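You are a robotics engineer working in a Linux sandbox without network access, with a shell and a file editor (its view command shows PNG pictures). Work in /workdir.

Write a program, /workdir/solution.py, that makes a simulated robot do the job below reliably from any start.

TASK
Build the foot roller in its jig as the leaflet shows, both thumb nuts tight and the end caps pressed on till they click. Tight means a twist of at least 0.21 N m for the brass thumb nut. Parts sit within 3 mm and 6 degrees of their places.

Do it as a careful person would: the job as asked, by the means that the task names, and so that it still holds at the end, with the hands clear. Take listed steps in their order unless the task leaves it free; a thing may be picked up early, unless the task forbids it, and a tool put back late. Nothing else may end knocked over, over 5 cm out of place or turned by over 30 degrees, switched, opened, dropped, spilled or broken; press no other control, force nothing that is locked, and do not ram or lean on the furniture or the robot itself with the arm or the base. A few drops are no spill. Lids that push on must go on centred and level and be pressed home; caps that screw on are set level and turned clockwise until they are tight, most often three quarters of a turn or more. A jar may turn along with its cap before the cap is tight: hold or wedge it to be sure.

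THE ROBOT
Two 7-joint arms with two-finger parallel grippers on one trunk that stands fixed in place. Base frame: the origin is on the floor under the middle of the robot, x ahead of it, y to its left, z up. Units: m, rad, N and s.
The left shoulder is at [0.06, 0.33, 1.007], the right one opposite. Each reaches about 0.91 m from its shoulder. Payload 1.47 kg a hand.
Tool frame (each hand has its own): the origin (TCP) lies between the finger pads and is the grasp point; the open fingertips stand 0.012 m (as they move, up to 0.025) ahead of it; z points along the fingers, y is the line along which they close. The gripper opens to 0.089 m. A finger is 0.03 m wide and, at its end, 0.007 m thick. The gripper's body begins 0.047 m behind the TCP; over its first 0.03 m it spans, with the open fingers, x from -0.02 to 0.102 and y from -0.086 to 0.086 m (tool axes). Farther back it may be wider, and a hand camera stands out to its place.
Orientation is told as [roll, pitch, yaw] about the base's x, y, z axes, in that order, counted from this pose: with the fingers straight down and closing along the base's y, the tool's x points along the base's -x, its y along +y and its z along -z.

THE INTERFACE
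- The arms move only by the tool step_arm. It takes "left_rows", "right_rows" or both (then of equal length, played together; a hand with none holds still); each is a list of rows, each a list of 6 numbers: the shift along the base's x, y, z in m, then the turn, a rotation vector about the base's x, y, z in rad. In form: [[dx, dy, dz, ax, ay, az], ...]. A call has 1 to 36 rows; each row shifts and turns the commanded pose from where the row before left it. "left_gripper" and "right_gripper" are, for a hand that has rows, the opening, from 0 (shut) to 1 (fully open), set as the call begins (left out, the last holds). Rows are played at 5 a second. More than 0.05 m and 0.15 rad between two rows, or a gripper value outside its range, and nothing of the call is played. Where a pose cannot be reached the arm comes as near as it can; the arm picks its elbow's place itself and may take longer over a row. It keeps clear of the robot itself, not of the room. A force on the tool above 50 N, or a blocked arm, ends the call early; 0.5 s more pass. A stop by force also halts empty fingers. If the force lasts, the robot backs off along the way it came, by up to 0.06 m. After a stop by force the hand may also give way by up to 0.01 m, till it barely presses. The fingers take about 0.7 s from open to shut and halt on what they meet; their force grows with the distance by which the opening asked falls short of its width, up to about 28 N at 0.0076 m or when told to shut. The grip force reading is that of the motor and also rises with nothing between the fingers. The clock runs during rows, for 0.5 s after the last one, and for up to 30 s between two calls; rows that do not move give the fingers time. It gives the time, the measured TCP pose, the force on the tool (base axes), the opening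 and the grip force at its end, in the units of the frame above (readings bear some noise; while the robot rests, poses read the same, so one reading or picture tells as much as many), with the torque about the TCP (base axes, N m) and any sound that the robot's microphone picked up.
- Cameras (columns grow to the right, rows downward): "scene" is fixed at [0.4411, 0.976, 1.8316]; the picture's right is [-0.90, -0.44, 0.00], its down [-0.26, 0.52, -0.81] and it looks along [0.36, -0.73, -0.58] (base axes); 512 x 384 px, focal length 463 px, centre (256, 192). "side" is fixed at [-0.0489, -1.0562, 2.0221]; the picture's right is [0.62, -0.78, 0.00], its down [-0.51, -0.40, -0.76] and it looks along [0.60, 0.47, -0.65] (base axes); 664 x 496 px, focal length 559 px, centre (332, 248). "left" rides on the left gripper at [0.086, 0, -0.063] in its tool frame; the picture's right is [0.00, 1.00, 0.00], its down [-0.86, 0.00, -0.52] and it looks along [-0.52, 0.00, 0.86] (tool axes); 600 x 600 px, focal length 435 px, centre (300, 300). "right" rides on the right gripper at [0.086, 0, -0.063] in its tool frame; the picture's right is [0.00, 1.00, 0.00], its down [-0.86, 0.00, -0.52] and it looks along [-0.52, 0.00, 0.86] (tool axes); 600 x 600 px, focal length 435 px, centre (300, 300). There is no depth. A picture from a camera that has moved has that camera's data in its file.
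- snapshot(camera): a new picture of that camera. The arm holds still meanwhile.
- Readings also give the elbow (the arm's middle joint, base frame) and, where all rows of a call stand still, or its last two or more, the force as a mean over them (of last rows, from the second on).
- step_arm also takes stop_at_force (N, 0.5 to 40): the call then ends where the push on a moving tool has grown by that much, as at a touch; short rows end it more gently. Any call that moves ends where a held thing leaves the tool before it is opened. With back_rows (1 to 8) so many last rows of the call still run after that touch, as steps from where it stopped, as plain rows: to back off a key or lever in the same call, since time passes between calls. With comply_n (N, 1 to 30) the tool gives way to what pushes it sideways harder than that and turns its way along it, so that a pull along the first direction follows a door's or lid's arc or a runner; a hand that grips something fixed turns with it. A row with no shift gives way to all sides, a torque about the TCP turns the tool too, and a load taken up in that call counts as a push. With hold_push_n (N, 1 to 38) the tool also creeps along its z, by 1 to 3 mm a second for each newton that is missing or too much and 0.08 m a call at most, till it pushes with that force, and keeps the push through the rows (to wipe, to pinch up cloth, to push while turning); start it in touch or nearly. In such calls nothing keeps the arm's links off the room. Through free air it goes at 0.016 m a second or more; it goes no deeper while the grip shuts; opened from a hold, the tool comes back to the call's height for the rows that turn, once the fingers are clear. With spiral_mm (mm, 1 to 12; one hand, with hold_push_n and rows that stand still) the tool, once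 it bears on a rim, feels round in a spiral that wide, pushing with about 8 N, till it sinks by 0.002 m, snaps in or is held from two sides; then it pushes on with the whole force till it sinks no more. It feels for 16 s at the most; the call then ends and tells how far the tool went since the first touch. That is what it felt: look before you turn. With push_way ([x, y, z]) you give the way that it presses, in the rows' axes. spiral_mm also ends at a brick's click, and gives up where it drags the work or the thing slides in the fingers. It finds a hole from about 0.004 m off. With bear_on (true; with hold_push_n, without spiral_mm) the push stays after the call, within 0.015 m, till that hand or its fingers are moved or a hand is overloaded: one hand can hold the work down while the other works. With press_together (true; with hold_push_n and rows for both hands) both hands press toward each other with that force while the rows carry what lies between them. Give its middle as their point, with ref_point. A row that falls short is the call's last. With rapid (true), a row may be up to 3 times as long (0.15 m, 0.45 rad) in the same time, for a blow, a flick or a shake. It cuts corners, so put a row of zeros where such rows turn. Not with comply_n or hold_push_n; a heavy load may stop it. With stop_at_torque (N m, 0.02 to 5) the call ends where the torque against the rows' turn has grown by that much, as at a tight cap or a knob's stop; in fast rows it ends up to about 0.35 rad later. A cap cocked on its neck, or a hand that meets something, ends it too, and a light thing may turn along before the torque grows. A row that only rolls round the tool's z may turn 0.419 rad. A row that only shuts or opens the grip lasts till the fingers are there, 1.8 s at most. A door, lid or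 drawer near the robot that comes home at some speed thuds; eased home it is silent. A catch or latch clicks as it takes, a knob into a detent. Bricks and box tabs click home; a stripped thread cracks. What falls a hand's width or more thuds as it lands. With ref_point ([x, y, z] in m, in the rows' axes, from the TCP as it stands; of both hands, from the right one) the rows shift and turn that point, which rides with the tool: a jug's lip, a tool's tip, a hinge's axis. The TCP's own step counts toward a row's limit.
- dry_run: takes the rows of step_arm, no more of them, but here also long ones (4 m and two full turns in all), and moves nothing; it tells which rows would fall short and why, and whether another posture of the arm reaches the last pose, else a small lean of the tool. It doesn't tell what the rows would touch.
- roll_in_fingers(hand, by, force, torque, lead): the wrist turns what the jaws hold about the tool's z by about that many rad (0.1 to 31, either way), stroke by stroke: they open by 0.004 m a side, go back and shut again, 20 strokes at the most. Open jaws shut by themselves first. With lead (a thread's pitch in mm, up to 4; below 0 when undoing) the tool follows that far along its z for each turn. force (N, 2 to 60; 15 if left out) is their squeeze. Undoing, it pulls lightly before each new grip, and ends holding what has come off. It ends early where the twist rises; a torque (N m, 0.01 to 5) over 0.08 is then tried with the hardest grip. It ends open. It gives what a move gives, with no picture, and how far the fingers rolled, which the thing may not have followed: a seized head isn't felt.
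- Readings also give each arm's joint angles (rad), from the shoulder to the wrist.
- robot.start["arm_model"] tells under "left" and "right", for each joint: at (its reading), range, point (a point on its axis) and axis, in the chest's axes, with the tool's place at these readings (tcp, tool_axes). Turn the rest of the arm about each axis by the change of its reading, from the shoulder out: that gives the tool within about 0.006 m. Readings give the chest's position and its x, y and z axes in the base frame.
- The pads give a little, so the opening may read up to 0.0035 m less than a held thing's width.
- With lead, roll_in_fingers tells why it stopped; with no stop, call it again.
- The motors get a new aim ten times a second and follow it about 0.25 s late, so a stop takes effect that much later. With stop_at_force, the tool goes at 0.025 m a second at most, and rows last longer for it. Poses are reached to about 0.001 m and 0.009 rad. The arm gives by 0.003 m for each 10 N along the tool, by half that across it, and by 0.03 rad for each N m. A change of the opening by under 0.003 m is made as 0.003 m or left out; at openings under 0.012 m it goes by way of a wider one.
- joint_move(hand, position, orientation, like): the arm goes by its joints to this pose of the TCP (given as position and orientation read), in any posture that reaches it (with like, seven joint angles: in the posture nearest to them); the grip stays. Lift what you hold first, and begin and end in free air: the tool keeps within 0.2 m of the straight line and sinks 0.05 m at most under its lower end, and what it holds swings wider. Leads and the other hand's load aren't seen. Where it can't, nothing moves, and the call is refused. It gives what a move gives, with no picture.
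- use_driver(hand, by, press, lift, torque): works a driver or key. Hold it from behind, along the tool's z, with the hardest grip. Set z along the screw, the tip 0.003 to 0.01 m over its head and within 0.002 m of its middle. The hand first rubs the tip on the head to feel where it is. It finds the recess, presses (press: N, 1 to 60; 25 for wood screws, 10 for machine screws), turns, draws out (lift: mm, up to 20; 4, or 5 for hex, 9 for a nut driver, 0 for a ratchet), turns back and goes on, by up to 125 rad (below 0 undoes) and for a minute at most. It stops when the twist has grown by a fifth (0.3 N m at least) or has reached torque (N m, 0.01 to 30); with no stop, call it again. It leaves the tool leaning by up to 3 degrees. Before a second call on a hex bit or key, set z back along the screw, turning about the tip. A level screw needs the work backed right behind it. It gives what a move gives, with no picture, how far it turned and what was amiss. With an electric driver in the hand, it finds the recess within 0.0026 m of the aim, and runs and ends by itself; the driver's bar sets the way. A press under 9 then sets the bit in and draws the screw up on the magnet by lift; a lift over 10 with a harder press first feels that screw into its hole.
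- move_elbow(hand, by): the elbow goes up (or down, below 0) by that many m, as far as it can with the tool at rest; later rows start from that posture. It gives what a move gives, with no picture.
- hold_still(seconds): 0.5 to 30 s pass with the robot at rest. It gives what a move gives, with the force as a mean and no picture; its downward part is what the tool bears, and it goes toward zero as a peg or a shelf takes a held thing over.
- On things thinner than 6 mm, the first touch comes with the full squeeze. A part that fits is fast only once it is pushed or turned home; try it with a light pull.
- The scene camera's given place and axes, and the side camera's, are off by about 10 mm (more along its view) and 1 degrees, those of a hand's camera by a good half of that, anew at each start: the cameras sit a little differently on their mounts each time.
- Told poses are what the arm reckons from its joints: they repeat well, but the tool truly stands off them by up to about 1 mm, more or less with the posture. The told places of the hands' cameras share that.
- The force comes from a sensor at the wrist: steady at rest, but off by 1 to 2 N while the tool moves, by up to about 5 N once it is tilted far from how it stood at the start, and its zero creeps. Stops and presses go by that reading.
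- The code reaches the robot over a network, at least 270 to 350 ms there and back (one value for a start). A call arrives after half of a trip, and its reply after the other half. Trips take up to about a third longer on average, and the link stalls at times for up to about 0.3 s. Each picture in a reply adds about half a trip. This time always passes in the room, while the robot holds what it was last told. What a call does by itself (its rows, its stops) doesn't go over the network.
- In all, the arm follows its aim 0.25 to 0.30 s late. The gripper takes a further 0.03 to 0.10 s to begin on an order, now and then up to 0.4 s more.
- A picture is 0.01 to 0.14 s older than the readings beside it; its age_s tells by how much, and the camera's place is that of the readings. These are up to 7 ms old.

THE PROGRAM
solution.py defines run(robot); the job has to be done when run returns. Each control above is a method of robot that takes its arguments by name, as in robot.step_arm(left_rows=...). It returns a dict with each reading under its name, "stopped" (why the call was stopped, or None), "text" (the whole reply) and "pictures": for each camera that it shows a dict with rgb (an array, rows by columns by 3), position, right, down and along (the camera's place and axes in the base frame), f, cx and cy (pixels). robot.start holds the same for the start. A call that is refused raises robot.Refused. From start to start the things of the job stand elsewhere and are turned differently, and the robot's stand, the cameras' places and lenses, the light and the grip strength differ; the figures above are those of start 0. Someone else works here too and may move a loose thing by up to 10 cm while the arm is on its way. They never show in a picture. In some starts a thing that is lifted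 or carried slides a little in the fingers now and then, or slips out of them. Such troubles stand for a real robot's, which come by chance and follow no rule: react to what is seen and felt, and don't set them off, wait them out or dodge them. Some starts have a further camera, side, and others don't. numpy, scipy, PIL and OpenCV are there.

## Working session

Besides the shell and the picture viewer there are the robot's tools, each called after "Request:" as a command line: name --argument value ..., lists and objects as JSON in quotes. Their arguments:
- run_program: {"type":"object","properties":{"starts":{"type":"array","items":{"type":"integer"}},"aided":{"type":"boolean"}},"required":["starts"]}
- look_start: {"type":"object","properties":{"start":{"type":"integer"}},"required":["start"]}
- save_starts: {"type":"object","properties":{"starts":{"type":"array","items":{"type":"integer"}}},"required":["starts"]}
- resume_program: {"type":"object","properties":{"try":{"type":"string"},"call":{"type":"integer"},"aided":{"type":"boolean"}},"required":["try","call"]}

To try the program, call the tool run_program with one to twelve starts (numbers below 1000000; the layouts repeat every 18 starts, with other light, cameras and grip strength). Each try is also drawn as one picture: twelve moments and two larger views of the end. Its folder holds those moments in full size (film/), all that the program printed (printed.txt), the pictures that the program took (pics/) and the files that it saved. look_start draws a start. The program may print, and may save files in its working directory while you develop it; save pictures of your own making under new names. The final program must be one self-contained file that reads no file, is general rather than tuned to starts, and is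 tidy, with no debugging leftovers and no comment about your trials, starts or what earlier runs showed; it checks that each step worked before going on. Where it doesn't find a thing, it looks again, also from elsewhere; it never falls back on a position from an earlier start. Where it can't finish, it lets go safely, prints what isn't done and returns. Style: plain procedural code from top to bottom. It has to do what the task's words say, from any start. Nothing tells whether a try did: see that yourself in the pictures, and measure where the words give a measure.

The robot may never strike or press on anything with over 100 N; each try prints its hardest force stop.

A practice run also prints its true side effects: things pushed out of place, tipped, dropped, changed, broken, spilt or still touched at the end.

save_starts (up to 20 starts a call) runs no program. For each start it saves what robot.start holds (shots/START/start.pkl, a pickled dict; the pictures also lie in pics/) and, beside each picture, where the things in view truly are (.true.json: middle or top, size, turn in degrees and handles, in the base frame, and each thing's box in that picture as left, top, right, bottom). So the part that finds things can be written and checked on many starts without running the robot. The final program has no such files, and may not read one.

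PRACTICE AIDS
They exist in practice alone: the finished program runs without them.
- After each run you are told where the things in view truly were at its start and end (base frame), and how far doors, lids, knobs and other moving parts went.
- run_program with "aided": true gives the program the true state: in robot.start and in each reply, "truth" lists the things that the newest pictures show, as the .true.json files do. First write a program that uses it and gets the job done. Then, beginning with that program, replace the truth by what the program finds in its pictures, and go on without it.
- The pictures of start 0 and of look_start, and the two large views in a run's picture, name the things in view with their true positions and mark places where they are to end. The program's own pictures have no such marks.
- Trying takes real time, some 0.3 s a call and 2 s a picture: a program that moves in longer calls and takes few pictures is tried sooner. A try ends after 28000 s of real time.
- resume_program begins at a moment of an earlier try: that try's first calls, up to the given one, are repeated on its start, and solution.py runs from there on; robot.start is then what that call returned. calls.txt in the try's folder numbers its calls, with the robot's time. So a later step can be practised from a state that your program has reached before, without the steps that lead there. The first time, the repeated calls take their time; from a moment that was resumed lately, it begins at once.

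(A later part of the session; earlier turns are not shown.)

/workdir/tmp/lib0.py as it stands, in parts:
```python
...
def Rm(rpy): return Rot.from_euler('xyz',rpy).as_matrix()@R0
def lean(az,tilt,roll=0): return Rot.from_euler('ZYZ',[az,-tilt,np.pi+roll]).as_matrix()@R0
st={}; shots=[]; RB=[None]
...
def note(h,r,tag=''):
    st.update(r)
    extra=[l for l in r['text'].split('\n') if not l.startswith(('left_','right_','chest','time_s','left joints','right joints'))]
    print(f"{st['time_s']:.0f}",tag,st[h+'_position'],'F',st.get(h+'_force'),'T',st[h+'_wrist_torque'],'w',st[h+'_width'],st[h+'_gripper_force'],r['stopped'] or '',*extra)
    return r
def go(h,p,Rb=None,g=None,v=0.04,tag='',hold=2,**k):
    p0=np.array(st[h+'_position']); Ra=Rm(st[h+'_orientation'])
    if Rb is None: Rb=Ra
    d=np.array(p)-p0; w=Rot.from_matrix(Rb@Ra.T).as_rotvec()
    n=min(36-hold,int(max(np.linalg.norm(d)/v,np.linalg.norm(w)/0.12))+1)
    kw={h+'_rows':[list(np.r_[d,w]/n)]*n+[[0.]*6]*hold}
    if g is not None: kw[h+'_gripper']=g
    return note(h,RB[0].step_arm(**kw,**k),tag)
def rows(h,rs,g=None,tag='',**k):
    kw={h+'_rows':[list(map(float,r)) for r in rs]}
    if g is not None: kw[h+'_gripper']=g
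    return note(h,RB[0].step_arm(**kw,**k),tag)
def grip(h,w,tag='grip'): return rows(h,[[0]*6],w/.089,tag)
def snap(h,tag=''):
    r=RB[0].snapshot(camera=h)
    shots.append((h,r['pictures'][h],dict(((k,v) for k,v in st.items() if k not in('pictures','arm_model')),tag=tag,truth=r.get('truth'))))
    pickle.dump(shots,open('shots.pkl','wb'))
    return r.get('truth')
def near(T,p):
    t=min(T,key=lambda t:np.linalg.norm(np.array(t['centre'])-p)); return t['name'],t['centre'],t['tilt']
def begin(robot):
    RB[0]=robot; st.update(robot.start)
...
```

```bash
cd /workdir && cat solution.py | sed -n 48,100p; tail -60 runs/007_start5/printed.txt | cut -c1-260; cat tmp/geo.py tmp/truth.py tmp/cal.py tmp/ba.py
```

```text
        go(h,q+UP*(up+.02)+off,R,v=.01,tag='lift')
        if ok: return q
def run(robot):
    begin(robot); h='right'
    unwind('right')
    JX,JY=.73,0.
    R=lean(np.pi/2,.52); off=np.array([0,-.046,0])
    go(h,[.66,-.35,1.0],R)
    q=pick(h,'bar',np.array([.76,-.305,.757]),R,.05,.021,off)
    go(h,[.70,-.35,.98],R); go(h,[.68,-.046,.98],R)
    t=np.array([JX,JY,.912+.029])+off
    go(h,t+UP*.015,R); go(h,t+UP*.004,R,v=.01)
    T=snap(h,'bar'); print(near(T,t))
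    go(h,t-UP*.035,R,v=.002,stop_at_force=8,tag='insert')
    T=snap(h,'in'); print(near(T,t))
    grip(h,.062); go(h,t+UP*.02,R,v=.02)
    go(h,[.6,-.25,1.0],lean(0,.6))
    th=.66
    q=pick(h,'nut',np.array([.608,-.199,.758]),lean(0,th),.028,.022)
    go(h,[.6,-.2,.98],lean(0,th))
    t=np.array([JX,JY+.069,.912+.031]); az=np.arctan2(t[1]+.33,t[0]-.06); half=.8
    R=lean(az+half,th)
    go(h,t+UP*.03,R); go(h,t+UP*.004,R,v=.01)
    T=snap(h,'nut'); print(near(T,t))
    go(h,t-UP*.015,R,v=.001,stop_at_force=4,tag='touch')
    n=12; a=2*half/n; dz=a/6.283*.001
    for i in range(30):
        r=rows(h,[[0]*6]*3+[[0,0,-dz,0,0,-a]]*n,0,'turn',stop_at_torque=.15)
        if i%4==0 or r['stopped']:
            T=snap(h,'nut'); print(near(T,t),min(T,key=lambda q:np.linalg.norm(np.array(q['centre'])-t))['yaw'],st[h+'_joint angles'])
        if r['stopped'] and i>18: break
        if r['stopped']:
            grip(h,.036); go(h,st[h+'_position'],R)
        else: rows(h,[[0]*6]*2+[[0,0,0,0,0,a]]*n,.036/.089,'back')
    grip(h,.036); go(h,st[h+'_position'],R); grip(h,0)
    for i in range(16):
        rows(h,[[0,0,0,0,0,-.03],[0]*6,[0]*6],tag='twist')
    T=snap(h,'nut'); print(near(T,t),min(T,key=lambda q:np.linalg.norm(np.array(q['centre'])-t))['yaw'])
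    grip(h,.04); go(h,t+UP*.04,v=.02)
    go(h,[.6,-.25,1.0],lean(0,.6))
    th=.55
    q=pick(h,'cap',np.array([.608,-.341,.757]),lean(0,th),.018,.023)
    go(h,[.6,-.2,.98],lean(0,th))
    t=np.array([JX,JY+.023,.9095+.031]); R=lean(.4,th)
    go(h,t+UP*.03,R); go(h,t+UP*.004,R,v=.01)
    T=snap(h,'cap'); print(near(T,t))
    go(h,t-UP*.015,R,v=.001,stop_at_force=4,tag='touch')
    T=snap(h,'cap'); print(near(T,t))
    for f in (6,12,18,24,30,36):
        rows(h,[[0]*6]*6,tag='press',hold_push_n=f,push_way=[0,0,-1])
        T=snap(h,'cap'); print(near(T,t))
    grip(h,.03); go(h,t+UP*.04,R,v=.02)
    T=snap(h,'cap'); print(near(T,t))
232 turn [0.73, 0.0695, 0.9373] F [-0.3, 2.0, -0.3] T [0.11, -0.01, 0.03] w 0.0269 23.9 
236 back [0.7296, 0.0687, 0.9376] F [-0.2, -0.1, 0.0] T [0.02, -0.03, -0.01] w 0.0358 0.0 
240 turn [0.7298, 0.0695, 0.9371] F [-0.2, 2.3, -0.3] T [0.18, -0.06, 0.08] w 0.0282 23.5 
('brass thumb nut', [0.73, 0.07, 0.911], 0) 73.0 [1.119, 1.127, -1.002, 0.981, 0.422, 0.888, 0.789]
245 back [0.7301, 0.0693, 0.9384] F [-0.2, 0.0, 0.5] T [-0.01, -0.01, -0.01] w 0.0358 0.0 
249 turn [0.73, 0.0695, 0.9374] F [0.2, 2.5, -0.4] T [0.12, -0.06, 0.07] w 0.0269 23.8 
253 back [0.73, 0.0689, 0.9385] F [-0.2, 0.1, 0.7] T [-0.04, 0.0, 0.0] w 0.0358 0.1 
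257 turn [0.7296, 0.0698, 0.9373] F [0.2, 3.0, -0.4] T [0.09, -0.07, 0.08] w 0.0275 23.5 
261 back [0.7297, 0.0691, 0.9373] F [-0.4, -0.1, -0.1] T [0.03, -0.05, -0.03] w 0.0358 0.0 
266 turn [0.7302, 0.0696, 0.9371] F [0.5, 1.6, -0.5] T [0.04, -0.05, 0.08] w 0.0262 23.5 stopped in row 15 (right hand): the torque grew by the amount asked; the commanded pose is now the measured one stopped in row 15 (right hand): the torque grew by the amou
('brass thumb nut', [0.731, 0.07, 0.91], 0) 164.0 [1.098, 1.108, -0.953, 0.974, 0.367, 0.885, 0.812]
268 grip [0.7302, 0.0695, 0.9371] F [-0.4, -0.4, -0.5] T [0.04, -0.08, 0.04] w 0.0358 0.0 
272  [0.73, 0.0695, 0.9373] F [-0.4, -0.3, -0.2] T [0.06, -0.05, -0.03] w 0.0358 0.1 
273 grip [0.7302, 0.0695, 0.9375] F [0.8, -0.1, 0.4] T [0.02, 0.0, -0.03] w 0.0275 23.8 
275 twist [0.73, 0.0694, 0.9375] F [0.7, -0.3, 0.1] T [0.04, -0.04, 0.15] w 0.0275 23.9 
276 twist [0.7299, 0.0697, 0.9376] F [0.8, 0.3, 0.4] T [0.06, -0.05, 0.11] w 0.0275 24.0 
278 twist [0.7301, 0.0698, 0.9376] F [0.9, 0.4, 0.2] T [0.1, -0.08, 0.11] w 0.0275 24.0 
279 twist [0.7301, 0.07, 0.9376] F [1.1, 0.3, 0.2] T [0.07, -0.14, 0.08] w 0.0275 24.4 
281 twist [0.7303, 0.0697, 0.9375] F [0.6, 0.3, 0.0] T [0.04, 0.0, -0.02] w 0.0275 24.0 
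282 twist [0.7306, 0.0698, 0.9375] F [1.0, 0.4, -0.1] T [0.08, -0.08, 0.08] w 0.0275 23.6 
284 twist [0.7298, 0.0698, 0.9376] F [1.1, 1.7, 0.4] T [0.05, -0.13, 0.02] w 0.0275 24.4 
285 twist [0.7301, 0.0701, 0.9376] F [1.1, 1.2, 0.4] T [0.1, -0.06, -0.03] w 0.0272 23.8 
287 twist [0.7306, 0.0705, 0.9374] F [1.6, 1.9, 0.0] T [0.06, -0.18, 0.03] w 0.0272 24.1 
288 twist [0.7299, 0.0706, 0.9375] F [1.4, 2.9, 0.4] T [0.09, -0.15, 0.04] w 0.0269 23.8 
290 twist [0.7296, 0.0703, 0.9375] F [1.2, 2.5, 0.0] T [0.09, -0.08, 0.07] w 0.0269 24.4 
291 twist [0.7297, 0.0699, 0.9375] F [1.3, 1.7, -0.1] T [0.08, -0.17, 0.09] w 0.0269 23.8 
292 twist [0.7304, 0.0696, 0.9377] F [0.9, -0.2, -0.1] T [0.08, -0.05, 0.11] w 0.0262 23.6 
294 twist [0.7297, 0.0697, 0.9375] F [1.1, 1.1, 0.0] T [0.01, -0.12, 0.09] w 0.0262 23.8 
296 twist [0.7302, 0.0695, 0.9374] F [0.6, 0.2, 0.1] T [0.05, 0.02, 0.12] w 0.0269 23.8 
297 twist [0.7302, 0.0695, 0.9373] F [0.8, -0.6, -0.2] T [0.06, -0.03, 0.2] w 0.0269 23.9 
('brass thumb nut', [0.73, 0.07, 0.911], 0) 161.0
299 grip [0.7302, 0.0695, 0.9371] F [-0.3, -0.1, -0.1] T [0.04, -0.03, -0.01] w 0.04 0.0 
301  [0.7295, 0.0687, 0.9834] F [-0.4, -0.1, -0.3] T [0.05, -0.05, -0.02] w 0.04 0.1 
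304  [0.6001, -0.2503, 0.9989] F [-0.6, -0.3, -0.2] T [0.06, -0.08, 0.03] w 0.04 0.1 
306  [0.608, -0.3404, 0.9004] F [-0.4, -0.2, -0.4] T [0.03, -0.07, 0.02] w 0.0339 0.0 
312 down [0.6081, -0.3398, 0.7793] F [-0.4, -0.4, -0.4] T [0.06, -0.07, 0.04] w 0.0339 0.0 
314 grip [0.6082, -0.3398, 0.7795] F [-0.4, -0.3, -0.1] T [0.06, -0.05, 0.04] w 0.0179 23.8 
316 lift [0.6078, -0.3417, 0.8001] F [-0.5, -0.5, -0.4] T [0.07, -0.08, 0.05] w 0.0179 24.0 
318  [0.5998, -0.2006, 0.9796] F [-0.5, -0.4, -0.4] T [0.06, -0.08, 0.04] w 0.0179 24.2 
321  [0.7303, 0.0231, 0.9705] F [-0.5, -0.4, -0.5] T [0.07, -0.09, 0.02] w 0.0179 23.7 
323  [0.73, 0.023, 0.9443] F [-0.6, -0.3, -0.3] T [0.06, -0.09, 0.01] w 0.0179 24.1 
('black end cap', [0.73, 0.023, 0.922], 0)
328 touch [0.7302, 0.0232, 0.9328] F [-0.1, -0.3, 0.9] T [0.05, -0.07, 0.02] w 0.0179 23.9 stopped in row 18 (right hand): the force on the tool changed by as much as was asked; the commanded pose now lies on the row's line, as far along as the tool got stoppe
('black end cap', [0.73, 0.023, 0.91], 0)
330 press [0.7305, 0.0234, 0.9327] F [-0.7, -0.3, 5.9] T [0.07, -0.07, 0.02] w 0.0179 23.6 
('black end cap', [0.73, 0.024, 0.91], 0)
333 press [0.731, 0.0237, 0.9326] F [-1.4, -0.8, 11.2] T [0.02, -0.07, 0.0] w 0.0179 23.9 
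('black end cap', [0.731, 0.024, 0.91], 0)
335 press [0.7313, 0.0239, 0.9303] F [-1.8, -0.8, 16.0] T [0.02, -0.04, 0.01] w 0.0179 23.4 
('black end cap', [0.731, 0.024, 0.91], 1)
338 press [0.7323, 0.0237, 0.93] F [-5.6, -1.7, 24.0] T [0.05, 0.07, 0.02] w 0.0179 23.8 
('black end cap', [0.732, 0.024, 0.91], 0)
340 press [0.7335, 0.0234, 0.9302] F [-6.8, -3.4, 29.6] T [0.07, 0.13, 0.09] w 0.0179 24.1 
('black end cap', [0.733, 0.024, 0.91], 0)
344 press [0.734, 0.0233, 0.9306] F [-2.7, -0.8, 2.5] T [0.02, -0.02, 0.0] w 0.0179 24.3 stopped in row 6 (right hand): the arm was blocked; the commanded pose is now the measured one stops so far: 1 stopped in row 6 (right hand): the arm was blocked; the comm
('black end cap', [0.734, 0.024, 0.911], 0)
345 grip [0.7342, 0.0234, 0.9299] F [-1.3, 0.3, 0.6] T [0.03, -0.14, -0.02] w 0.0301 0.2  stops so far: 1
347  [0.7301, 0.023, 0.9796] F [-0.7, -0.1, -0.2] T [0.03, -0.09, -0.01] w 0.0301 0.0  stops so far: 1
('black end cap', [0.73, 0.024, 0.91], 0)
351  [0.6109, -0.0008, 0.9703] F [-0.9, -1.0, -0.7] T [0.04, -0.1, 0.17] w 0.0301 0.0  stops so far: 1
import pickle,numpy as np,cv2
from scipy.spatial.transform import Rotation as Rot
def ray(p,u,v):
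    d=p['along']+p['right']*(u-p['cx'])/p['f']+p['down']*(v-p['cy'])/p['f']
    return np.array(p['position']),d/np.linalg.norm(d)
def tri(rs):
    A=np.zeros((3,3));b=np.zeros(3)
    for o,d in rs:
        M=np.eye(3)-np.outer(d,d);A+=M;b+=M@o
    return np.linalg.solve(A,b)
def atz(p,u,v,z):
    o,d=ray(p,u,v);return o+d*(z-o[2])/d[2]
def ortho(p,z,x0,x1,y0,y1,res):
    X,Y=np.meshgrid(np.arange(x1,x0,-res),np.arange(y1,y0,-res),indexing='ij')
    P=np.stack([X,Y,np.full_like(X,z)],-1)-p['position']
    w=P@p['along']
    return cv2.remap(p['rgb'],(P@p['right']/w*p['f']+p['cx']).astype('f'),(P@p['down']/w*p['f']+p['cy']).astype('f'),cv2.INTER_CUBIC)
import json,glob
def truth(i):
    T={}
    for f in sorted(glob.glob(f'/workdir/shots/{i}/pics/*.true.json')):
        for t in json.load(open(f))['things']:
            T[(t['name'],tuple(t['centre']))]=t
    return [T[k] for k in sorted(T)]
if __name__=='__main__':
    from collections import Counter
    for i in range(18):
        T=truth(i)
        print(i,dict(Counter(t['name'] for t in T)))
        print('   ',{(t['name'],tuple(t['size']),tuple(t['foot_top_z'])) for t in T})
import pickle,numpy as np,cv2
from scipy.spatial.transform import Rotation as Rot
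from scipy.optimize import least_squares
from scipy.ndimage import map_coordinates, gaussian_filter1d
np.set_printoptions(precision=4,suppress=True,linewidth=160)
R0=np.diag([-1.,1,-1])
def Rm(rpy): return Rot.from_euler('xyz',rpy).as_matrix()@R0
A=0.5435
CAMP=np.array([.086,0,-.063]); CAMR=np.array([[0,1,0],[-np.cos(A),0,-np.sin(A)],[-np.sin(A),0,np.cos(A)]]).T
def proj(pos,R,P,f=435.):
    q=(P-pos)@R; return q[...,:2]/q[...,2:]*f+299.5
def mount(m): return CAMP+m[:3], CAMR@Rot.from_rotvec(m[3:6]).as_matrix()
def tipz(w): return np.sqrt(.055**2-(w/2-.009)**2)-.0299
G0=np.array([.016,.008,.013,.0135,-.0015,-.015,0.0])
def finger_pts(w,g=G0):
    P=[];T=[];N=[]
    for s in (1,-1):
        for a,b,n,k in [((g[0],.0035,g[6]),(g[0],.0065,g[6]),6,1),((g[0],g[1],-.003),(g[0],g[1],-.015),16,1),((g[2],g[3],-.021),(g[2],g[3],-.033),16,1),((-.011,0,g[4]),(.011,0,g[4]),24,1),((g[5],0,-.030),(g[5],0,-.005),28,1)]:
            a=np.array(a);b=np.array(b)
            p=a+np.linspace(0,1,n)[:,None]*(b-a)+[0,w/2,tipz(w)]
            P.append(p*[1,s,1]);T.append(np.tile((b-a)*[1,s,1]*s/np.linalg.norm(b-a),(n,1)))
    return np.vstack(P),np.vstack(T)
def normals(pos,R,P,T):
    u=proj(pos,R,P);t=proj(pos,R,P+T*1e-4)-u;t/=np.linalg.norm(t,axis=1)[:,None]
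    return u,np.c_[t[:,1],-t[:,0]]
def edges(img,u,n,reach,sign=1):
    s=np.arange(-reach-2,reach+2.01,.5)
    q=(u[:,None]+s[None,:,None]*n[:,None]).astype('f')
    pr=map_coordinates(img,[q[...,1],q[...,0]],order=1,mode='nearest')
    d=gaussian_filter1d(pr,2,axis=1,order=1)*2*sign
    k=np.argmax(d[:,4:-4],1)+4;i=np.arange(len(u))
    a,b,c=d[i,k-1],d[i,k],d[i,k+1]
    off=s[k]+.5*np.clip(.5*(a-c)/np.minimum(a-2*b+c,-1e-9),-1,1)
    ok=(u.min(1)>4)&(u.max(1)<595)
    return u+off[:,None]*n,b*ok
def fit_fingers(pics,g=G0,free=False,m=None):
    m=np.zeros(7) if m is None else m;g=g.copy()
    for reach in (30,15,6,3,2,2):
        obs=[]
        for img,w in pics:
            P,T=finger_pts(w,g);u,n=normals(*mount(m),P,T)
            e,st=edges(np.minimum(img.astype('f').mean(2),110 if reach>5 else 255),u,n,reach)
            obs.append((w,e,n,st>5))
        fr=free and reach<7
        def res(x):
            gg=g.copy()
            if fr: gg[[0,1,2,3,4,5]]=x[7:]
            r=[(((proj(*mount(x),finger_pts(w,gg)[0])-e)*n).sum(1)+x[6])[ok] for w,e,n,ok in obs]
            return np.r_[np.concatenate(r),x[:3]/.01,x[3:6]/.02,x[6]/.5,([(x[7]-.016)/1e-4] if fr else [])]
        s=least_squares(res,np.r_[m,g[:6]] if fr else m,loss='soft_l1',f_scale=max(.2,reach/10),x_scale='jac')
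        m=s.x[:7]
        if fr: g[:6]=s.x[7:]
    return m,g,s.fun[:-8],obs
if __name__=='__main__':
    S=pickle.load(open('runs/004_start0/shots.pkl','rb'))
    pics=[(p['rgb'],s[h+'_width']) for h,p,s in S]
    m,g,r,obs=fit_fingers([pics[i] for i in (1,2,6,16)],free=True)
    print(m,g*1000,np.median(abs(r)),r.std())
    for i in (0,1,2,3,6,7,8,9,16,17,18,21,22,23,28):
        m1,_,r,_=fit_fingers([pics[i]],g); print(i,pics[i][1],m1[:3]*1000,np.degrees(m1[3:6]),m1[6],np.median(abs(r)))
    im=cv2.resize(pics[2][0][360:,:,::-1],None,fx=2,fy=2)
    for e in obs[1][1]: cv2.circle(im,(int(e[0]*2+1),int((e[1]-360)*2+1)),1,(0,0,255),-1)
    cv2.imwrite('tmp/a.png',im)
import sys; sys.path.insert(0,'tmp')
from cal import *
def disc(img,pos,R,P,r,reach=7,sign=1):
    """centre (px) of a bright horizontal disc"""
    g=img.astype('f')[...,2]*sign
    a=np.linspace(0,2*np.pi,24,endpoint=False); C=np.c_[np.cos(a),np.sin(a),0*a]
    u0=proj(pos,R,P); ring=proj(pos,R,P+C*r)-u0
    if u0.min()<20 or u0.max()>580: return None
    d=np.stack(np.meshgrid(np.arange(-reach,reach+.1,.5),np.arange(-reach,reach+.1,.5)),-1).reshape(-1,1,2)
    smp=lambda q:map_coordinates(g,[q[...,1],q[...,0]],order=1)
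    sc=np.percentile(smp(u0+d+ring*.7)-smp(u0+d+ring*1.25),20,axis=1)
    k=sc.argmax()
    if sc[k]<25: return None
    u=u0+d[k,0]; n=ring/np.linalg.norm(ring,axis=1)[:,None]
    for _ in range(2):
        e,st=edges(g,u+ring,n,1.5,-1)
        x=np.linalg.lstsq(np.c_[n,np.ones(24)],((e-u-ring)*n).sum(1),rcond=None)[0]; u=u+x[:2]
    return u,x[2]/np.linalg.norm(ring,axis=1).mean()*r+r
def toolpose(h,p,s,mode):
    if mode=='tcp': return np.array(s[h+'_position']),Rm(s[h+'_orientation'])
    R=np.c_[p['right'],p['down'],p['along']]@CAMR.T
    return p['position']-R@CAMP,R
def cam(h,p,s,m,mode):
    t,R=toolpose(h,p,s,mode); c,Q=mount(m); return t+R@c,R@Q
if __name__=='__main__':
  S=pickle.load(open('runs/004_start0/shots.pkl','rb'))
  m=np.array([.0008,.002,.0033,.01,0,.0015])
  X=np.array([[.73,y,.91] for y in (-.131,-.177,-.223,-.269)])
  for i in (0,6,8,10,12,13,17,20,21,22,25):
    h,p,s=S[i]; a,Ra=toolpose(h,p,s,'tcp'); b,Rb=toolpose(h,p,s,'cam')
    print(i,(b-a)*1000,Rot.from_matrix(Rb@Ra.T).as_rotvec()*1000)
  obs=[]
  for i in range(6,20):
    h,p,s=S[i]
    for k in range(4):
        o=disc(p['rgb'],*cam(h,p,s,m,'cam'),X[k],.0023,12)
        if o: obs.append((i,k,o[0],o[1]))
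  print(len(obs),[np.median([o[3] for o in obs if o[1]==k]) for k in range(4)])
  for mode in ('tcp','cam'):
    def res(x): return np.concatenate([proj(*cam(*S[i],x[:6],mode),x[6:18].reshape(4,3)[k],435+(x[18] if len(x)>18 else 0))-u for i,k,u,r in obs])
    for ff in ([],[0]):
      s=least_squares(res,np.r_[m,X.ravel(),ff],loss='soft_l1',f_scale=.5,x_scale='jac')
      print(mode,s.x[:3]*1000,np.degrees(s.x[3:6]),np.median(abs(s.fun)),s.x[18:]);print(s.x[6:18].reshape(4,3).T)
    r=s.fun.reshape(-1,2)
    print(' '.join(str(np.median([q for q,o in zip(r,obs) if o[0]==i],0).round(1)) for i in sorted({o[0] for o in obs})))
```

View /workdir/start0/pics/000_scene.png

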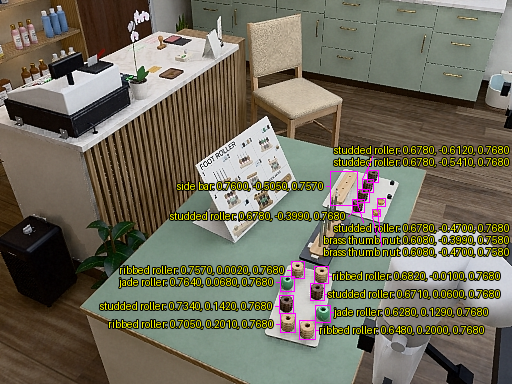

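```bash
cd /workdir && python3 - <<'E'
s=open('tmp/lib0.py').read()
s=s.replace("""    extra=[l for l in r['text'].split('\\n') if not l.startswith(('left_','right_','chest','time_s','left joints','right joints'))]""",
"""    KN=('position','orientation','force','wrist_torque','width','gripper_force','joint angles','elbow')
    extra=[l for l in r['text'].split('\\n') if not l.startswith(tuple(a+'_'+b+':' for a in('left','right') for b in KN)+('chest','time_s','left joints','right joints','stopped in'))]""")
open('tmp/lib0.py','w').write(s)
E
cat tmp/lib0.py - > solution.py <<'E'
def run(robot):
    begin(robot); h='right'
    JX,JY=.73,0.
    print(robot.start['text'])
    t=np.array([JX,JY+.023,.9095+.031]); R=Rm(st[h+'_orientation'])
    r=go(h,t-UP*.015,R,v=.001,stop_at_force=4,tag='touch'); print(r['text'],r.keys())
    T=snap(h,'cap'); print([q for q in T if 'cap' in q['name']])
    for f in (8,12,16,20):
        r=rows(h,[[0]*6]*6,tag='press',hold_push_n=f,push_way=[0,0,-1]); print(r['text'],r.keys())
        T=snap(h,'cap'); print(near(T,t))
    grip(h,.03); go(h,t+UP*.04,R,v=.02)
    T=snap(h,'cap'); print(near(T,t))
    go(h,[JX-.12,JY+.023,.93],lean(0,1.5)); snap(h,'side')
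E
```

```text
(no output)
```

Request:
resume_program --try "007_start5" --call 114 --aided true

```text
start 5: the program ran to its end; ended at 347 s after 15 calls; force stops 0; side effects: none; picture: runs/008_start5/film.png
truly, at the start (base frame, m): ribbed roller middle [0.662, 0.411, 0.768], turned -93.0 degrees; studded roller middle [0.786, 0.285, 0.763], turned 98.0 degrees; studded roller middle [0.678, -0.351, 0.768], turned -21.0 degrees; ribbed roller middle [0.649, 0.198, 0.768], turned -93.0 degrees; studded roller middle [0.678, -0.199, 0.768], turned -90.0 degrees; jade roller middle [0.658, 0.34, 0.768], turned -93.0 degrees; jade roller middle [0.729, 0.264, 0.768], turned -93.0 degrees; studded roller middle [0.66, -0.444, 0.768], turned 174.0 degrees; ribbed roller middle [0.749, 0.35, 0.768], turned 132.0 degrees; studded roller middle [0.678, -0.27, 0.768], turned -90.0 degrees; studded roller middle [0.653, 0.269, 0.768], turned -93.0 degrees; ribbed roller middle [0.725, 0.193, 0.768], turned -93.0 degrees; side bar middle [0.76, -0.305, 0.757], turned -90.0 degrees; brass thumb nut middle [0.608, -0.199, 0.758], turned 90.0 degrees; black end cap middle [0.608, -0.341, 0.757], turned 90.0 degrees; brass thumb nut middle [0.608, -0.27, 0.758], turned 90.0 degrees
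truly, at the end (base frame, m): ribbed roller middle [0.662, 0.411, 0.768], turned -93.0 degrees; studded roller middle [0.786, 0.285, 0.763], turned 98.0 degrees; studded roller middle [0.678, -0.351, 0.768], turned -21.0 degrees; ribbed roller middle [0.649, 0.198, 0.768], turned -93.0 degrees; studded roller middle [0.678, -0.199, 0.768], turned -90.0 degrees; jade roller middle [0.658, 0.34, 0.768], turned -93.0 degrees; jade roller middle [0.729, 0.264, 0.768], turned -93.0 degrees; studded roller middle [0.66, -0.444, 0.768], turned 174.0 degrees; ribbed roller middle [0.749, 0.35, 0.768], turned 132.0 degrees; studded roller middle [0.678, -0.27, 0.768], turned -90.0 degrees; studded roller middle [0.653, 0.269, 0.768], turned -93.0 degrees; ribbed roller middle [0.725, 0.193, 0.768], turned -93.0 degrees; side bar middle [0.731, 0.002, 0.893], turned -90.0 degrees; brass thumb nut middle [0.731, 0.07, 0.91], turned 161.0 degrees; black end cap middle [0.731, 0.023, 0.91], turned 114.0 degrees; brass thumb nut middle [0.608, -0.27, 0.758], turned 90.0 degrees
, 'left_wrist_torque', 'left_width', 'left_gripper_force', 'left_joint angles', 'left_elbow', 'right_position', 'right_orientation', 'right_force', 'right_mean force', 'right_wrist_torque', 'right_width', 'right_gripper_force', 'right_joint angles', 'right_elbow', "right joints allow a turn about the tool's z of", 'chest position', 'chest axes', 'truth', 'pictures'])
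('black end cap', [0.731, 0.024, 0.91], 0)
338 press [0.7317, 0.0236, 0.93] F [-4.2, -1.7, 19.1] T [0.03, 0.02, 0.01] w 0.0179 24.0  left_mean force: [0.32, 0.17, 0.09] right_mean force: [-3.52, -1.57, 17.66]
time_s: 337.9
left_position: [0.3508, 0.6044, 1.117]
left_orientation: [-0.002, 0.0, 0.0]
left_force: [0.4, 0.2, 0.1]
left_mean force: [0.32, 0.17, 0.09]
left_wrist_torque: [-0.02, 0.06, 0.0]
left_width: 0.089
left_gripper_force: 0.0
left_joint angles: [-0.77, -0.25, 0.012, 1.871, 0.003, 1.522, 2.382]
left_elbow: [0.0449, 0.3151, 1.3041]
right_position: [0.7317, 0.0236, 0.93]
right_orientation: [0.002, 0.569, -2.745]
right_force: [-4.2, -1.7, 19.1]
right_mean force: [-3.52, -1.57, 17.66]
right_wrist_torque: [0.03, 0.02, 0.01]
right_width: 0.0179
right_gripper_force: 24.0
right_joint angles: [0.939, 0.796, -0.623, 1.367, 0.618, 0.571, -0.236]
right_elbow: [0.2259, -0.1551, 1.181]
right joints allow a turn about the tool's z of: [3.491, -3.665]
chest position: [-0.0004, -0.0001, 1.007]
chest axes: [[1.0, 0.0, 0.0006], [0.0, 1.0, 0.0001], [-0.0006, -0.0001, 1.0]] dict_keys(['stopped', 'text', 'time_s', 'left_position', 'left_orientation', 'left_force', 'left_mean force', 'left_wrist_torque', 'left_width', 'left_gripper_force', 'left_joint angles', 'left_elbow', 'right_position', 'right_orientation', 'right_force', 'right_mean force', 'right_wrist_torque', 'right_width', 'right_gripper_force', 'right_joint angles', 'right_elbow', "right joints allow a turn about the tool's z of", 'chest position', 'chest axes', 'truth', 'pictures'])
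('black end cap', [0.731, 0.024, 0.91], 0)
340 grip [0.7314, 0.0229, 0.9299] F [-0.6, 0.0, -0.3] T [0.02, -0.08, 0.0] w 0.0301 0.2  left_mean force: [-0.06, 0.25, 0.15] right_mean force: [-0.49, -0.07, 0.01]
342  [0.7283, 0.023, 0.9606] F [-0.7, -0.3, -0.2] T [0.06, -0.1, 0.0] w 0.0301 0.1  left_mean force: [-0.06, 0.25, 0.2] right_mean force: [-0.78, -0.21, -0.19]
('black end cap', [0.731, 0.023, 0.91], 0)
346  [0.6105, 0.023, 0.93] F [-0.9, -0.9, -0.7] T [0.03, -0.1, 0.15] w 0.0301 0.1  left_mean force: [-0.21, 0.25, 0.02] right_mean force: [-1.02, -1.3, -0.29]
```

```bash
cd /workdir && grep -v -E '^(left_|chest|right_(elbow|joint|orient)|right joints)' runs/008_start5/printed.txt | cut -c1-250
```

```text
taken
328 touch [0.7301, 0.0232, 0.9327] F [-0.1, -0.3, 0.9] T [0.05, -0.07, 0.02] w 0.0179 24.0 stopped in row 18 (right hand): the force on the tool changed by as much as was asked; the commanded pose now lies on the row's line, as far along as the tool 
time_s: 327.5
right_position: [0.7301, 0.0232, 0.9327]
right_force: [-0.1, -0.3, 0.9]
right_wrist_torque: [0.05, -0.07, 0.02]
right_width: 0.0179
right_gripper_force: 24.0
stopped in row 18 (right hand): the force on the tool changed by as much as was asked; the commanded pose now lies on the row's line, as far along as the tool got dict_keys(['stopped', 'text', 'time_s', 'left_position', 'left_orientation', 'left_forc
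[{'name': 'black end cap', 'centre': [0.73, 0.023, 0.91], 'size': [0.018, 0.018, 0.016], 'yaw': 113.0, 'tilt': 0, 'foot_top_z': [0.902, 0.918]}]
330 press [0.7309, 0.0235, 0.9327] F [-1.0, -0.1, 7.6] T [0.04, -0.08, 0.0] w 0.0179 23.5  left_mean force: [0.31, 0.18, 0.15] right_mean force: [-1.04, -0.36, 5.92]
time_s: 330.0
right_position: [0.7309, 0.0235, 0.9327]
right_force: [-1.0, -0.1, 7.6]
right_mean force: [-1.04, -0.36, 5.92]
right_wrist_torque: [0.04, -0.08, 0.0]
right_width: 0.0179
right_gripper_force: 23.5
('black end cap', [0.731, 0.024, 0.91], 0)
333 press [0.7311, 0.0237, 0.9327] F [-3.7, -1.8, 12.2] T [-0.02, 0.05, 0.0] w 0.0179 23.9  left_mean force: [0.31, 0.21, 0.12] right_mean force: [-2.44, -1.51, 10.7]
time_s: 332.6
right_position: [0.7311, 0.0237, 0.9327]
right_force: [-3.7, -1.8, 12.2]
right_mean force: [-2.44, -1.51, 10.7]
right_wrist_torque: [-0.02, 0.05, 0.0]
right_width: 0.0179
right_gripper_force: 23.9
('black end cap', [0.731, 0.024, 0.91], 0)
335 press [0.7312, 0.0236, 0.9323] F [-3.4, -1.7, 16.3] T [0.01, 0.01, 0.01] w 0.0179 23.5  left_mean force: [0.33, 0.19, 0.09] right_mean force: [-4.03, -2.21, 14.85]
time_s: 335.2
right_position: [0.7312, 0.0236, 0.9323]
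right_force: [-3.4, -1.7, 16.3]
right_mean force: [-4.03, -2.21, 14.85]
right_wrist_torque: [0.01, 0.01, 0.01]
right_width: 0.0179
right_gripper_force: 23.5
('black end cap', [0.731, 0.024, 0.91], 0)
338 press [0.7317, 0.0236, 0.93] F [-4.2, -1.7, 19.1] T [0.03, 0.02, 0.01] w 0.0179 24.0  left_mean force: [0.32, 0.17, 0.09] right_mean force: [-3.52, -1.57, 17.66]
time_s: 337.9
right_position: [0.7317, 0.0236, 0.93]
right_force: [-4.2, -1.7, 19.1]
right_mean force: [-3.52, -1.57, 17.66]
right_wrist_torque: [0.03, 0.02, 0.01]
right_width: 0.0179
right_gripper_force: 24.0
('black end cap', [0.731, 0.024, 0.91], 0)
340 grip [0.7314, 0.0229, 0.9299] F [-0.6, 0.0, -0.3] T [0.02, -0.08, 0.0] w 0.0301 0.2  left_mean force: [-0.06, 0.25, 0.15] right_mean force: [-0.49, -0.07, 0.01]
342  [0.7283, 0.023, 0.9606] F [-0.7, -0.3, -0.2] T [0.06, -0.1, 0.0] w 0.0301 0.1  left_mean force: [-0.06, 0.25, 0.2] right_mean force: [-0.78, -0.21, -0.19]
('black end cap', [0.731, 0.023, 0.91], 0)
346  [0.6105, 0.023, 0.93] F [-0.9, -0.9, -0.7] T [0.03, -0.1, 0.15] w 0.0301 0.1  left_mean force: [-0.21, 0.25, 0.02] right_mean force: [-1.02, -1.3, -0.29]
```

View /workdir/runs/008_start5/film.png

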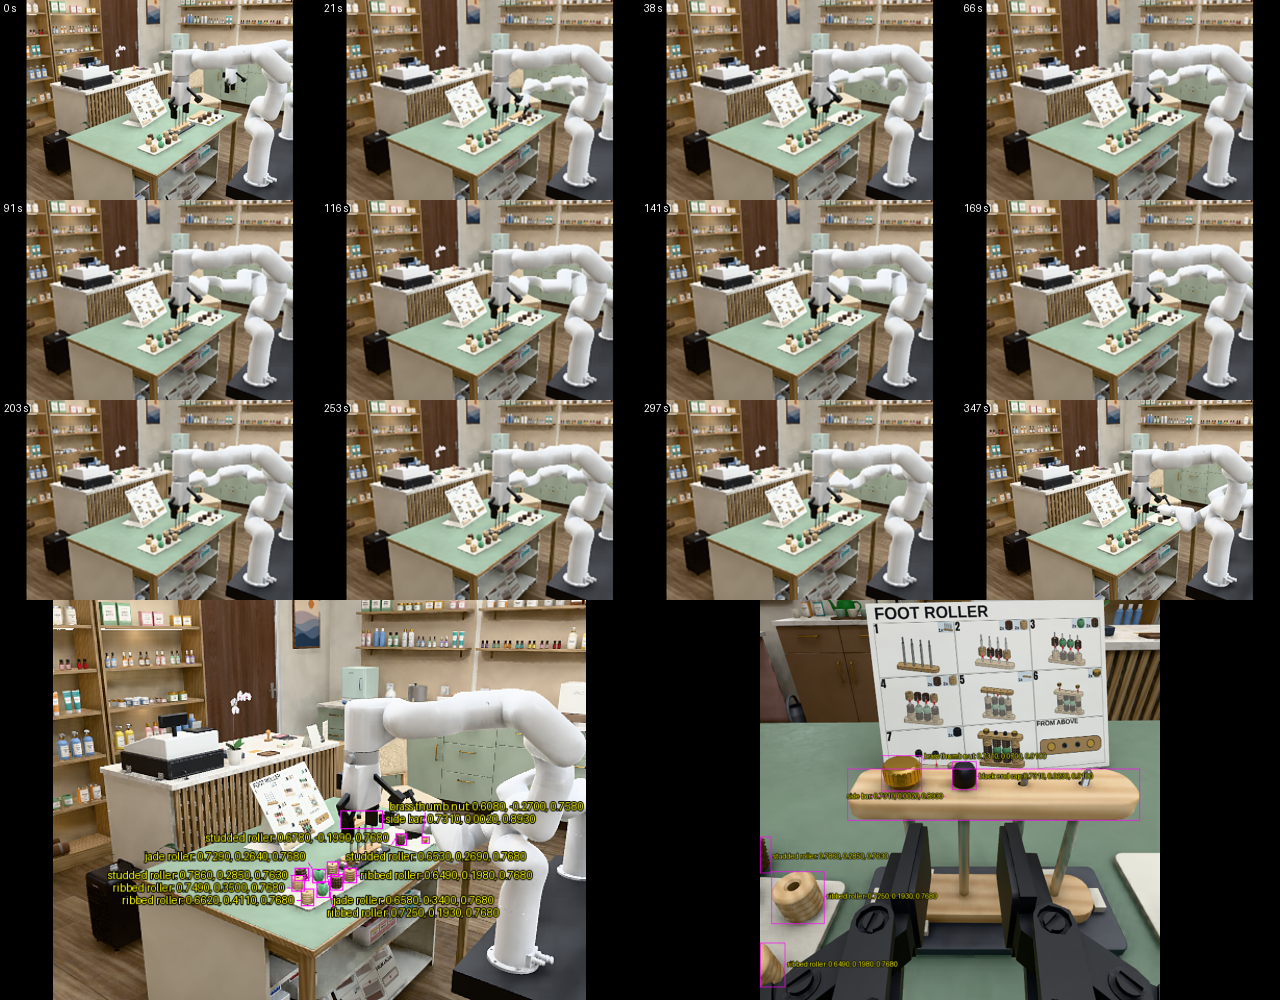

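```bash
cd /workdir && tail -8 runs/008_start5/calls.txt; cat tmp/lib0.py - > solution.py <<'E'
def run(robot):
    begin(robot); h='right'
    JX,JY=.7305,0.
    t=np.array([JX,JY+.023,.9095+.031]); R=Rm(st[h+'_orientation'])
    r=go(h,t-UP*.015,R,v=.001,stop_at_force=4,tag='touch')
    grip(h,.03); go(h,t+UP*.03,R,v=.02)
    grip(h,0)
    top=np.array([JX,JY+.023,.918]); c=R@np.array([-.0135,0,.0235])
    go(h,top-c+UP*.008,R,v=.01)
    T=snap(h,'cap'); print(near(T,t))
    r=go(h,top-c-UP*.01,R,v=.001,stop_at_force=4,tag='touch'); print('tip',np.array(st[h+'_position'])+c)
    for f in (8,14,20,26,32,38):
        r=rows(h,[[0]*6]*6,tag='press',hold_push_n=f,push_way=[0,0,-1])
        T=snap(h,'cap'); print(near(T,t))
    go(h,t+UP*.04,R,v=.02)
    T=snap(h,'cap'); print([q for q in T if 'cap' in q['name']])
    grip(h,.088)
    go(h,[JX-.07,JY+.023,.885],lean(0,1.57)); snap(h,'side')
E
```

```text
122 335.5 s snapshot
123 337.9 s step_arm
124 338.2 s snapshot
125 340.5 s step_arm
126 342.4 s step_arm
127 342.8 s snapshot
128 346.0 s step_arm
129 346.3 s snapshot
```

Request:
resume_program --try "007_start5" --call 114 --aided true

```text
start 5: the program ran to its end; ended at 361 s after 24 calls; force stops 0; side effects: none; picture: runs/009_start5/film.png
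truly, at the start (base frame, m): ribbed roller middle [0.662, 0.411, 0.768], turned -93.0 degrees; studded roller middle [0.786, 0.285, 0.763], turned 98.0 degrees; studded roller middle [0.678, -0.351, 0.768], turned -21.0 degrees; ribbed roller middle [0.649, 0.198, 0.768], turned -93.0 degrees; studded roller middle [0.678, -0.199, 0.768], turned -90.0 degrees; jade roller middle [0.658, 0.34, 0.768], turned -93.0 degrees; jade roller middle [0.729, 0.264, 0.768], turned -93.0 degrees; studded roller middle [0.66, -0.444, 0.768], turned 174.0 degrees; ribbed roller middle [0.749, 0.35, 0.768], turned 132.0 degrees; studded roller middle [0.678, -0.27, 0.768], turned -90.0 degrees; studded roller middle [0.653, 0.269, 0.768], turned -93.0 degrees; ribbed roller middle [0.725, 0.193, 0.768], turned -93.0 degrees; side bar middle [0.76, -0.305, 0.757], turned -90.0 degrees; brass thumb nut middle [0.608, -0.199, 0.758], turned 90.0 degrees; black end cap middle [0.608, -0.341, 0.757], turned 90.0 degrees; brass thumb nut middle [0.608, -0.27, 0.758], turned 90.0 degrees
truly, at the end (base frame, m): ribbed roller middle [0.662, 0.411, 0.768], turned -93.0 degrees; studded roller middle [0.786, 0.285, 0.763], turned 98.0 degrees; ribbed roller middle [0.649, 0.198, 0.768], turned -93.0 degrees; jade roller middle [0.658, 0.34, 0.768], turned -93.0 degrees; jade roller middle [0.729, 0.264, 0.768], turned -93.0 degrees; studded roller middle [0.66, -0.444, 0.768], turned 174.0 degrees; ribbed roller middle [0.749, 0.35, 0.768], turned 132.0 degrees; studded roller middle [0.653, 0.269, 0.768], turned -93.0 degrees; ribbed roller middle [0.725, 0.193, 0.768], turned -93.0 degrees; side bar middle [0.731, 0.002, 0.893], turned -90.0 degrees; brass thumb nut middle [0.731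, 0.07, 0.91], turned 161.0 degrees; black end cap middle [0.731, 0.024, 0.909], turned 112.0 degrees; axle frame middle [0.73, 0.001, 0.832], turned -90.0 degrees; grey jig middle [0.73, 0.0, 0.75], turned -90.0 degrees; roller board middle [0.693, 0.302, 0.744], turned -93.0 degrees; side bar board middle [0.69, -0.305, 0.744], turned -90.0 degrees
0.7299, 0.0229, 0.9698] F [-0.7, -0.3, -0.4] T [0.07, -0.11, 0.01] w 0.0 18.3  left_mean force: [0.33, 0.2, 0.12] right_mean force: [-0.68, -0.32, -0.38]
333  [0.7297, 0.0228, 0.9532] F [-0.6, -0.1, -0.3] T [0.04, -0.1, 0.0] w 0.0 19.1  left_mean force: [0.34, 0.21, 0.12] right_mean force: [-0.56, -0.2, -0.29]
('side bar', [0.731, 0.001, 0.893], 0)
337 touch [0.73, 0.0231, 0.9462] F [-0.7, 0.1, 0.7] T [0.04, -0.08, -0.01] w 0.0 17.7 stopped in row 13 (right hand): the force on the tool changed by as much as was asked; the commanded pose now lies on the row's line, as far along as the tool got
tip [0.7307 0.0234 0.9191]
339 press [0.7302, 0.0228, 0.9459] F [-1.2, -0.3, 7.4] T [0.06, -0.1, 0.0] w 0.0 17.8  left_mean force: [0.33, 0.19, 0.1] right_mean force: [-1.17, -0.27, 5.82]
('side bar', [0.731, 0.001, 0.893], 0)
342 press [0.7307, 0.023, 0.9455] F [-3.2, -1.3, 13.9] T [0.0, 0.0, 0.0] w 0.0 18.0  left_mean force: [0.33, 0.2, 0.13] right_mean force: [-3.07, -1.27, 12.19]
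('side bar', [0.731, 0.001, 0.893], 0)
344 press [0.7312, 0.0233, 0.945] F [-4.5, -1.7, 19.4] T [0.02, 0.01, 0.0] w 0.0 18.1  left_mean force: [0.34, 0.21, 0.14] right_mean force: [-4.22, -1.66, 17.74]
('side bar', [0.731, 0.001, 0.893], 0)
347 press [0.7324, 0.0229, 0.9449] F [-5.4, -2.3, 25.8] T [-0.01, 0.01, -0.01] w 0.0 18.2  left_mean force: [0.34, 0.23, 0.13] right_mean force: [-5.12, -2.24, 24.03] heard: snap
('side bar', [0.733, 0.002, 0.893], 1)
350 press [0.7338, 0.0228, 0.9447] F [-6.3, -3.2, 31.5] T [-0.02, 0.02, 0.0] w 0.0 18.0  left_mean force: [0.35, 0.2, 0.12] right_mean force: [-6.25, -3.04, 30.12]
('side bar', [0.734, 0.002, 0.893], 1)
353 press [0.7343, 0.0228, 0.9455] F [-1.1, -1.0, 1.9] T [0.04, 0.0, 0.02] w 0.0 18.0 stopped in row 6 (right hand): the arm was blocked; the commanded pose is now the measured one left_mean force: [0.37, 0.22, 0.13] right_mean force: [-6.75, -3.76, 36.14] stops so far: 1
('side bar', [0.731, 0.002, 0.893], 0)
355  [0.7315, 0.0224, 0.9789] F [-0.4, -0.1, -0.3] T [0.03, -0.06, 0.0] w 0.0 18.9  left_mean force: [0.01, 0.07, -0.12] right_mean force: [-0.7, -0.05, -0.17] stops so far: 1
[]
357 grip [0.7315, 0.0224, 0.9788] F [-0.4, 0.0, -0.3] T [0.02, -0.06, -0.01] w 0.088 0.0  left_mean force: [-0.01, 0.04, -0.15] right_mean force: [-0.55, -0.1, -0.25] stops so far: 1
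360  [0.66, 0.0242, 0.8851] F [-0.9, -1.0, -0.6] T [0.03, -0.08, 0.18] w 0.088 0.1  left_mean force: [0.18, 0.05, -0.24] right_mean force: [-1.04, -1.31, -0.43] stops so far: 1
```

```bash
cd /workdir
sed -n 78,86p runs/007_start5/calls.txt; cat tmp/lib0.py - > solution.py <<'E'
def run(robot):
    begin(robot); h='right'
    ax=np.array([.7305,.0697,0]); az=np.arctan2(ax[1]+.33,ax[0]-.06)
    def pose(a,th,gap):
        R=lean(a,th); c=R@np.array([-.0147,0,.025]); o=np.array([np.cos(a),np.sin(a),0])
        return ax+UP*(.901+gap)-c-o*.001,R
    grip(h,.04)
    for th in (.66,.45):
        p,R=pose(az+.3,th,.002)
        go(h,p+UP*.006,R,v=.01); go(h,p,R,v=.003,stop_at_force=5); grip(h,0)
        for i in range(14):
            ref=(ax-st[h+'_position'])*[1,1,0]
            rows(h,[[0,0,0,0,0,-.03],[0]*6,[0]*6],tag='twist',ref_point=list(ref))
        T=snap(h,'nut'); print([q for q in T if 'nut' in q['name']])
        grip(h,.04)
    p,R=pose(az+.3,th,.002)
    go(h,p,R); grip(h,0)
    for tq in (.2,.3,.4):
        ref=(ax-st[h+'_position'])*[1,1,0]
        rows(h,[[0,0,0,0,0,-.02]]*15,tag='twist',ref_point=list(ref),stop_at_torque=tq); print(st[h+'_orientation'])
        grip(h,.04); go(h,p,R); grip(h,0)
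    T=snap(h,'nut'); print([q for q in T if 'nut' in q['name']])
    grip(h,.04); go(h,p+UP*.04)
E
sed -i "s/KN=('position'/KN=('mean force','position'/" tmp/lib0.py solution.py
```

```text
78 253.1 s step_arm
79 257.4 s step_arm
80 261.4 s step_arm
81 265.9 s step_arm
82 266.2 s snapshot
83 267.7 s step_arm
84 271.8 s step_arm
85 273.1 s step_arm
86 274.7 s step_arm
```

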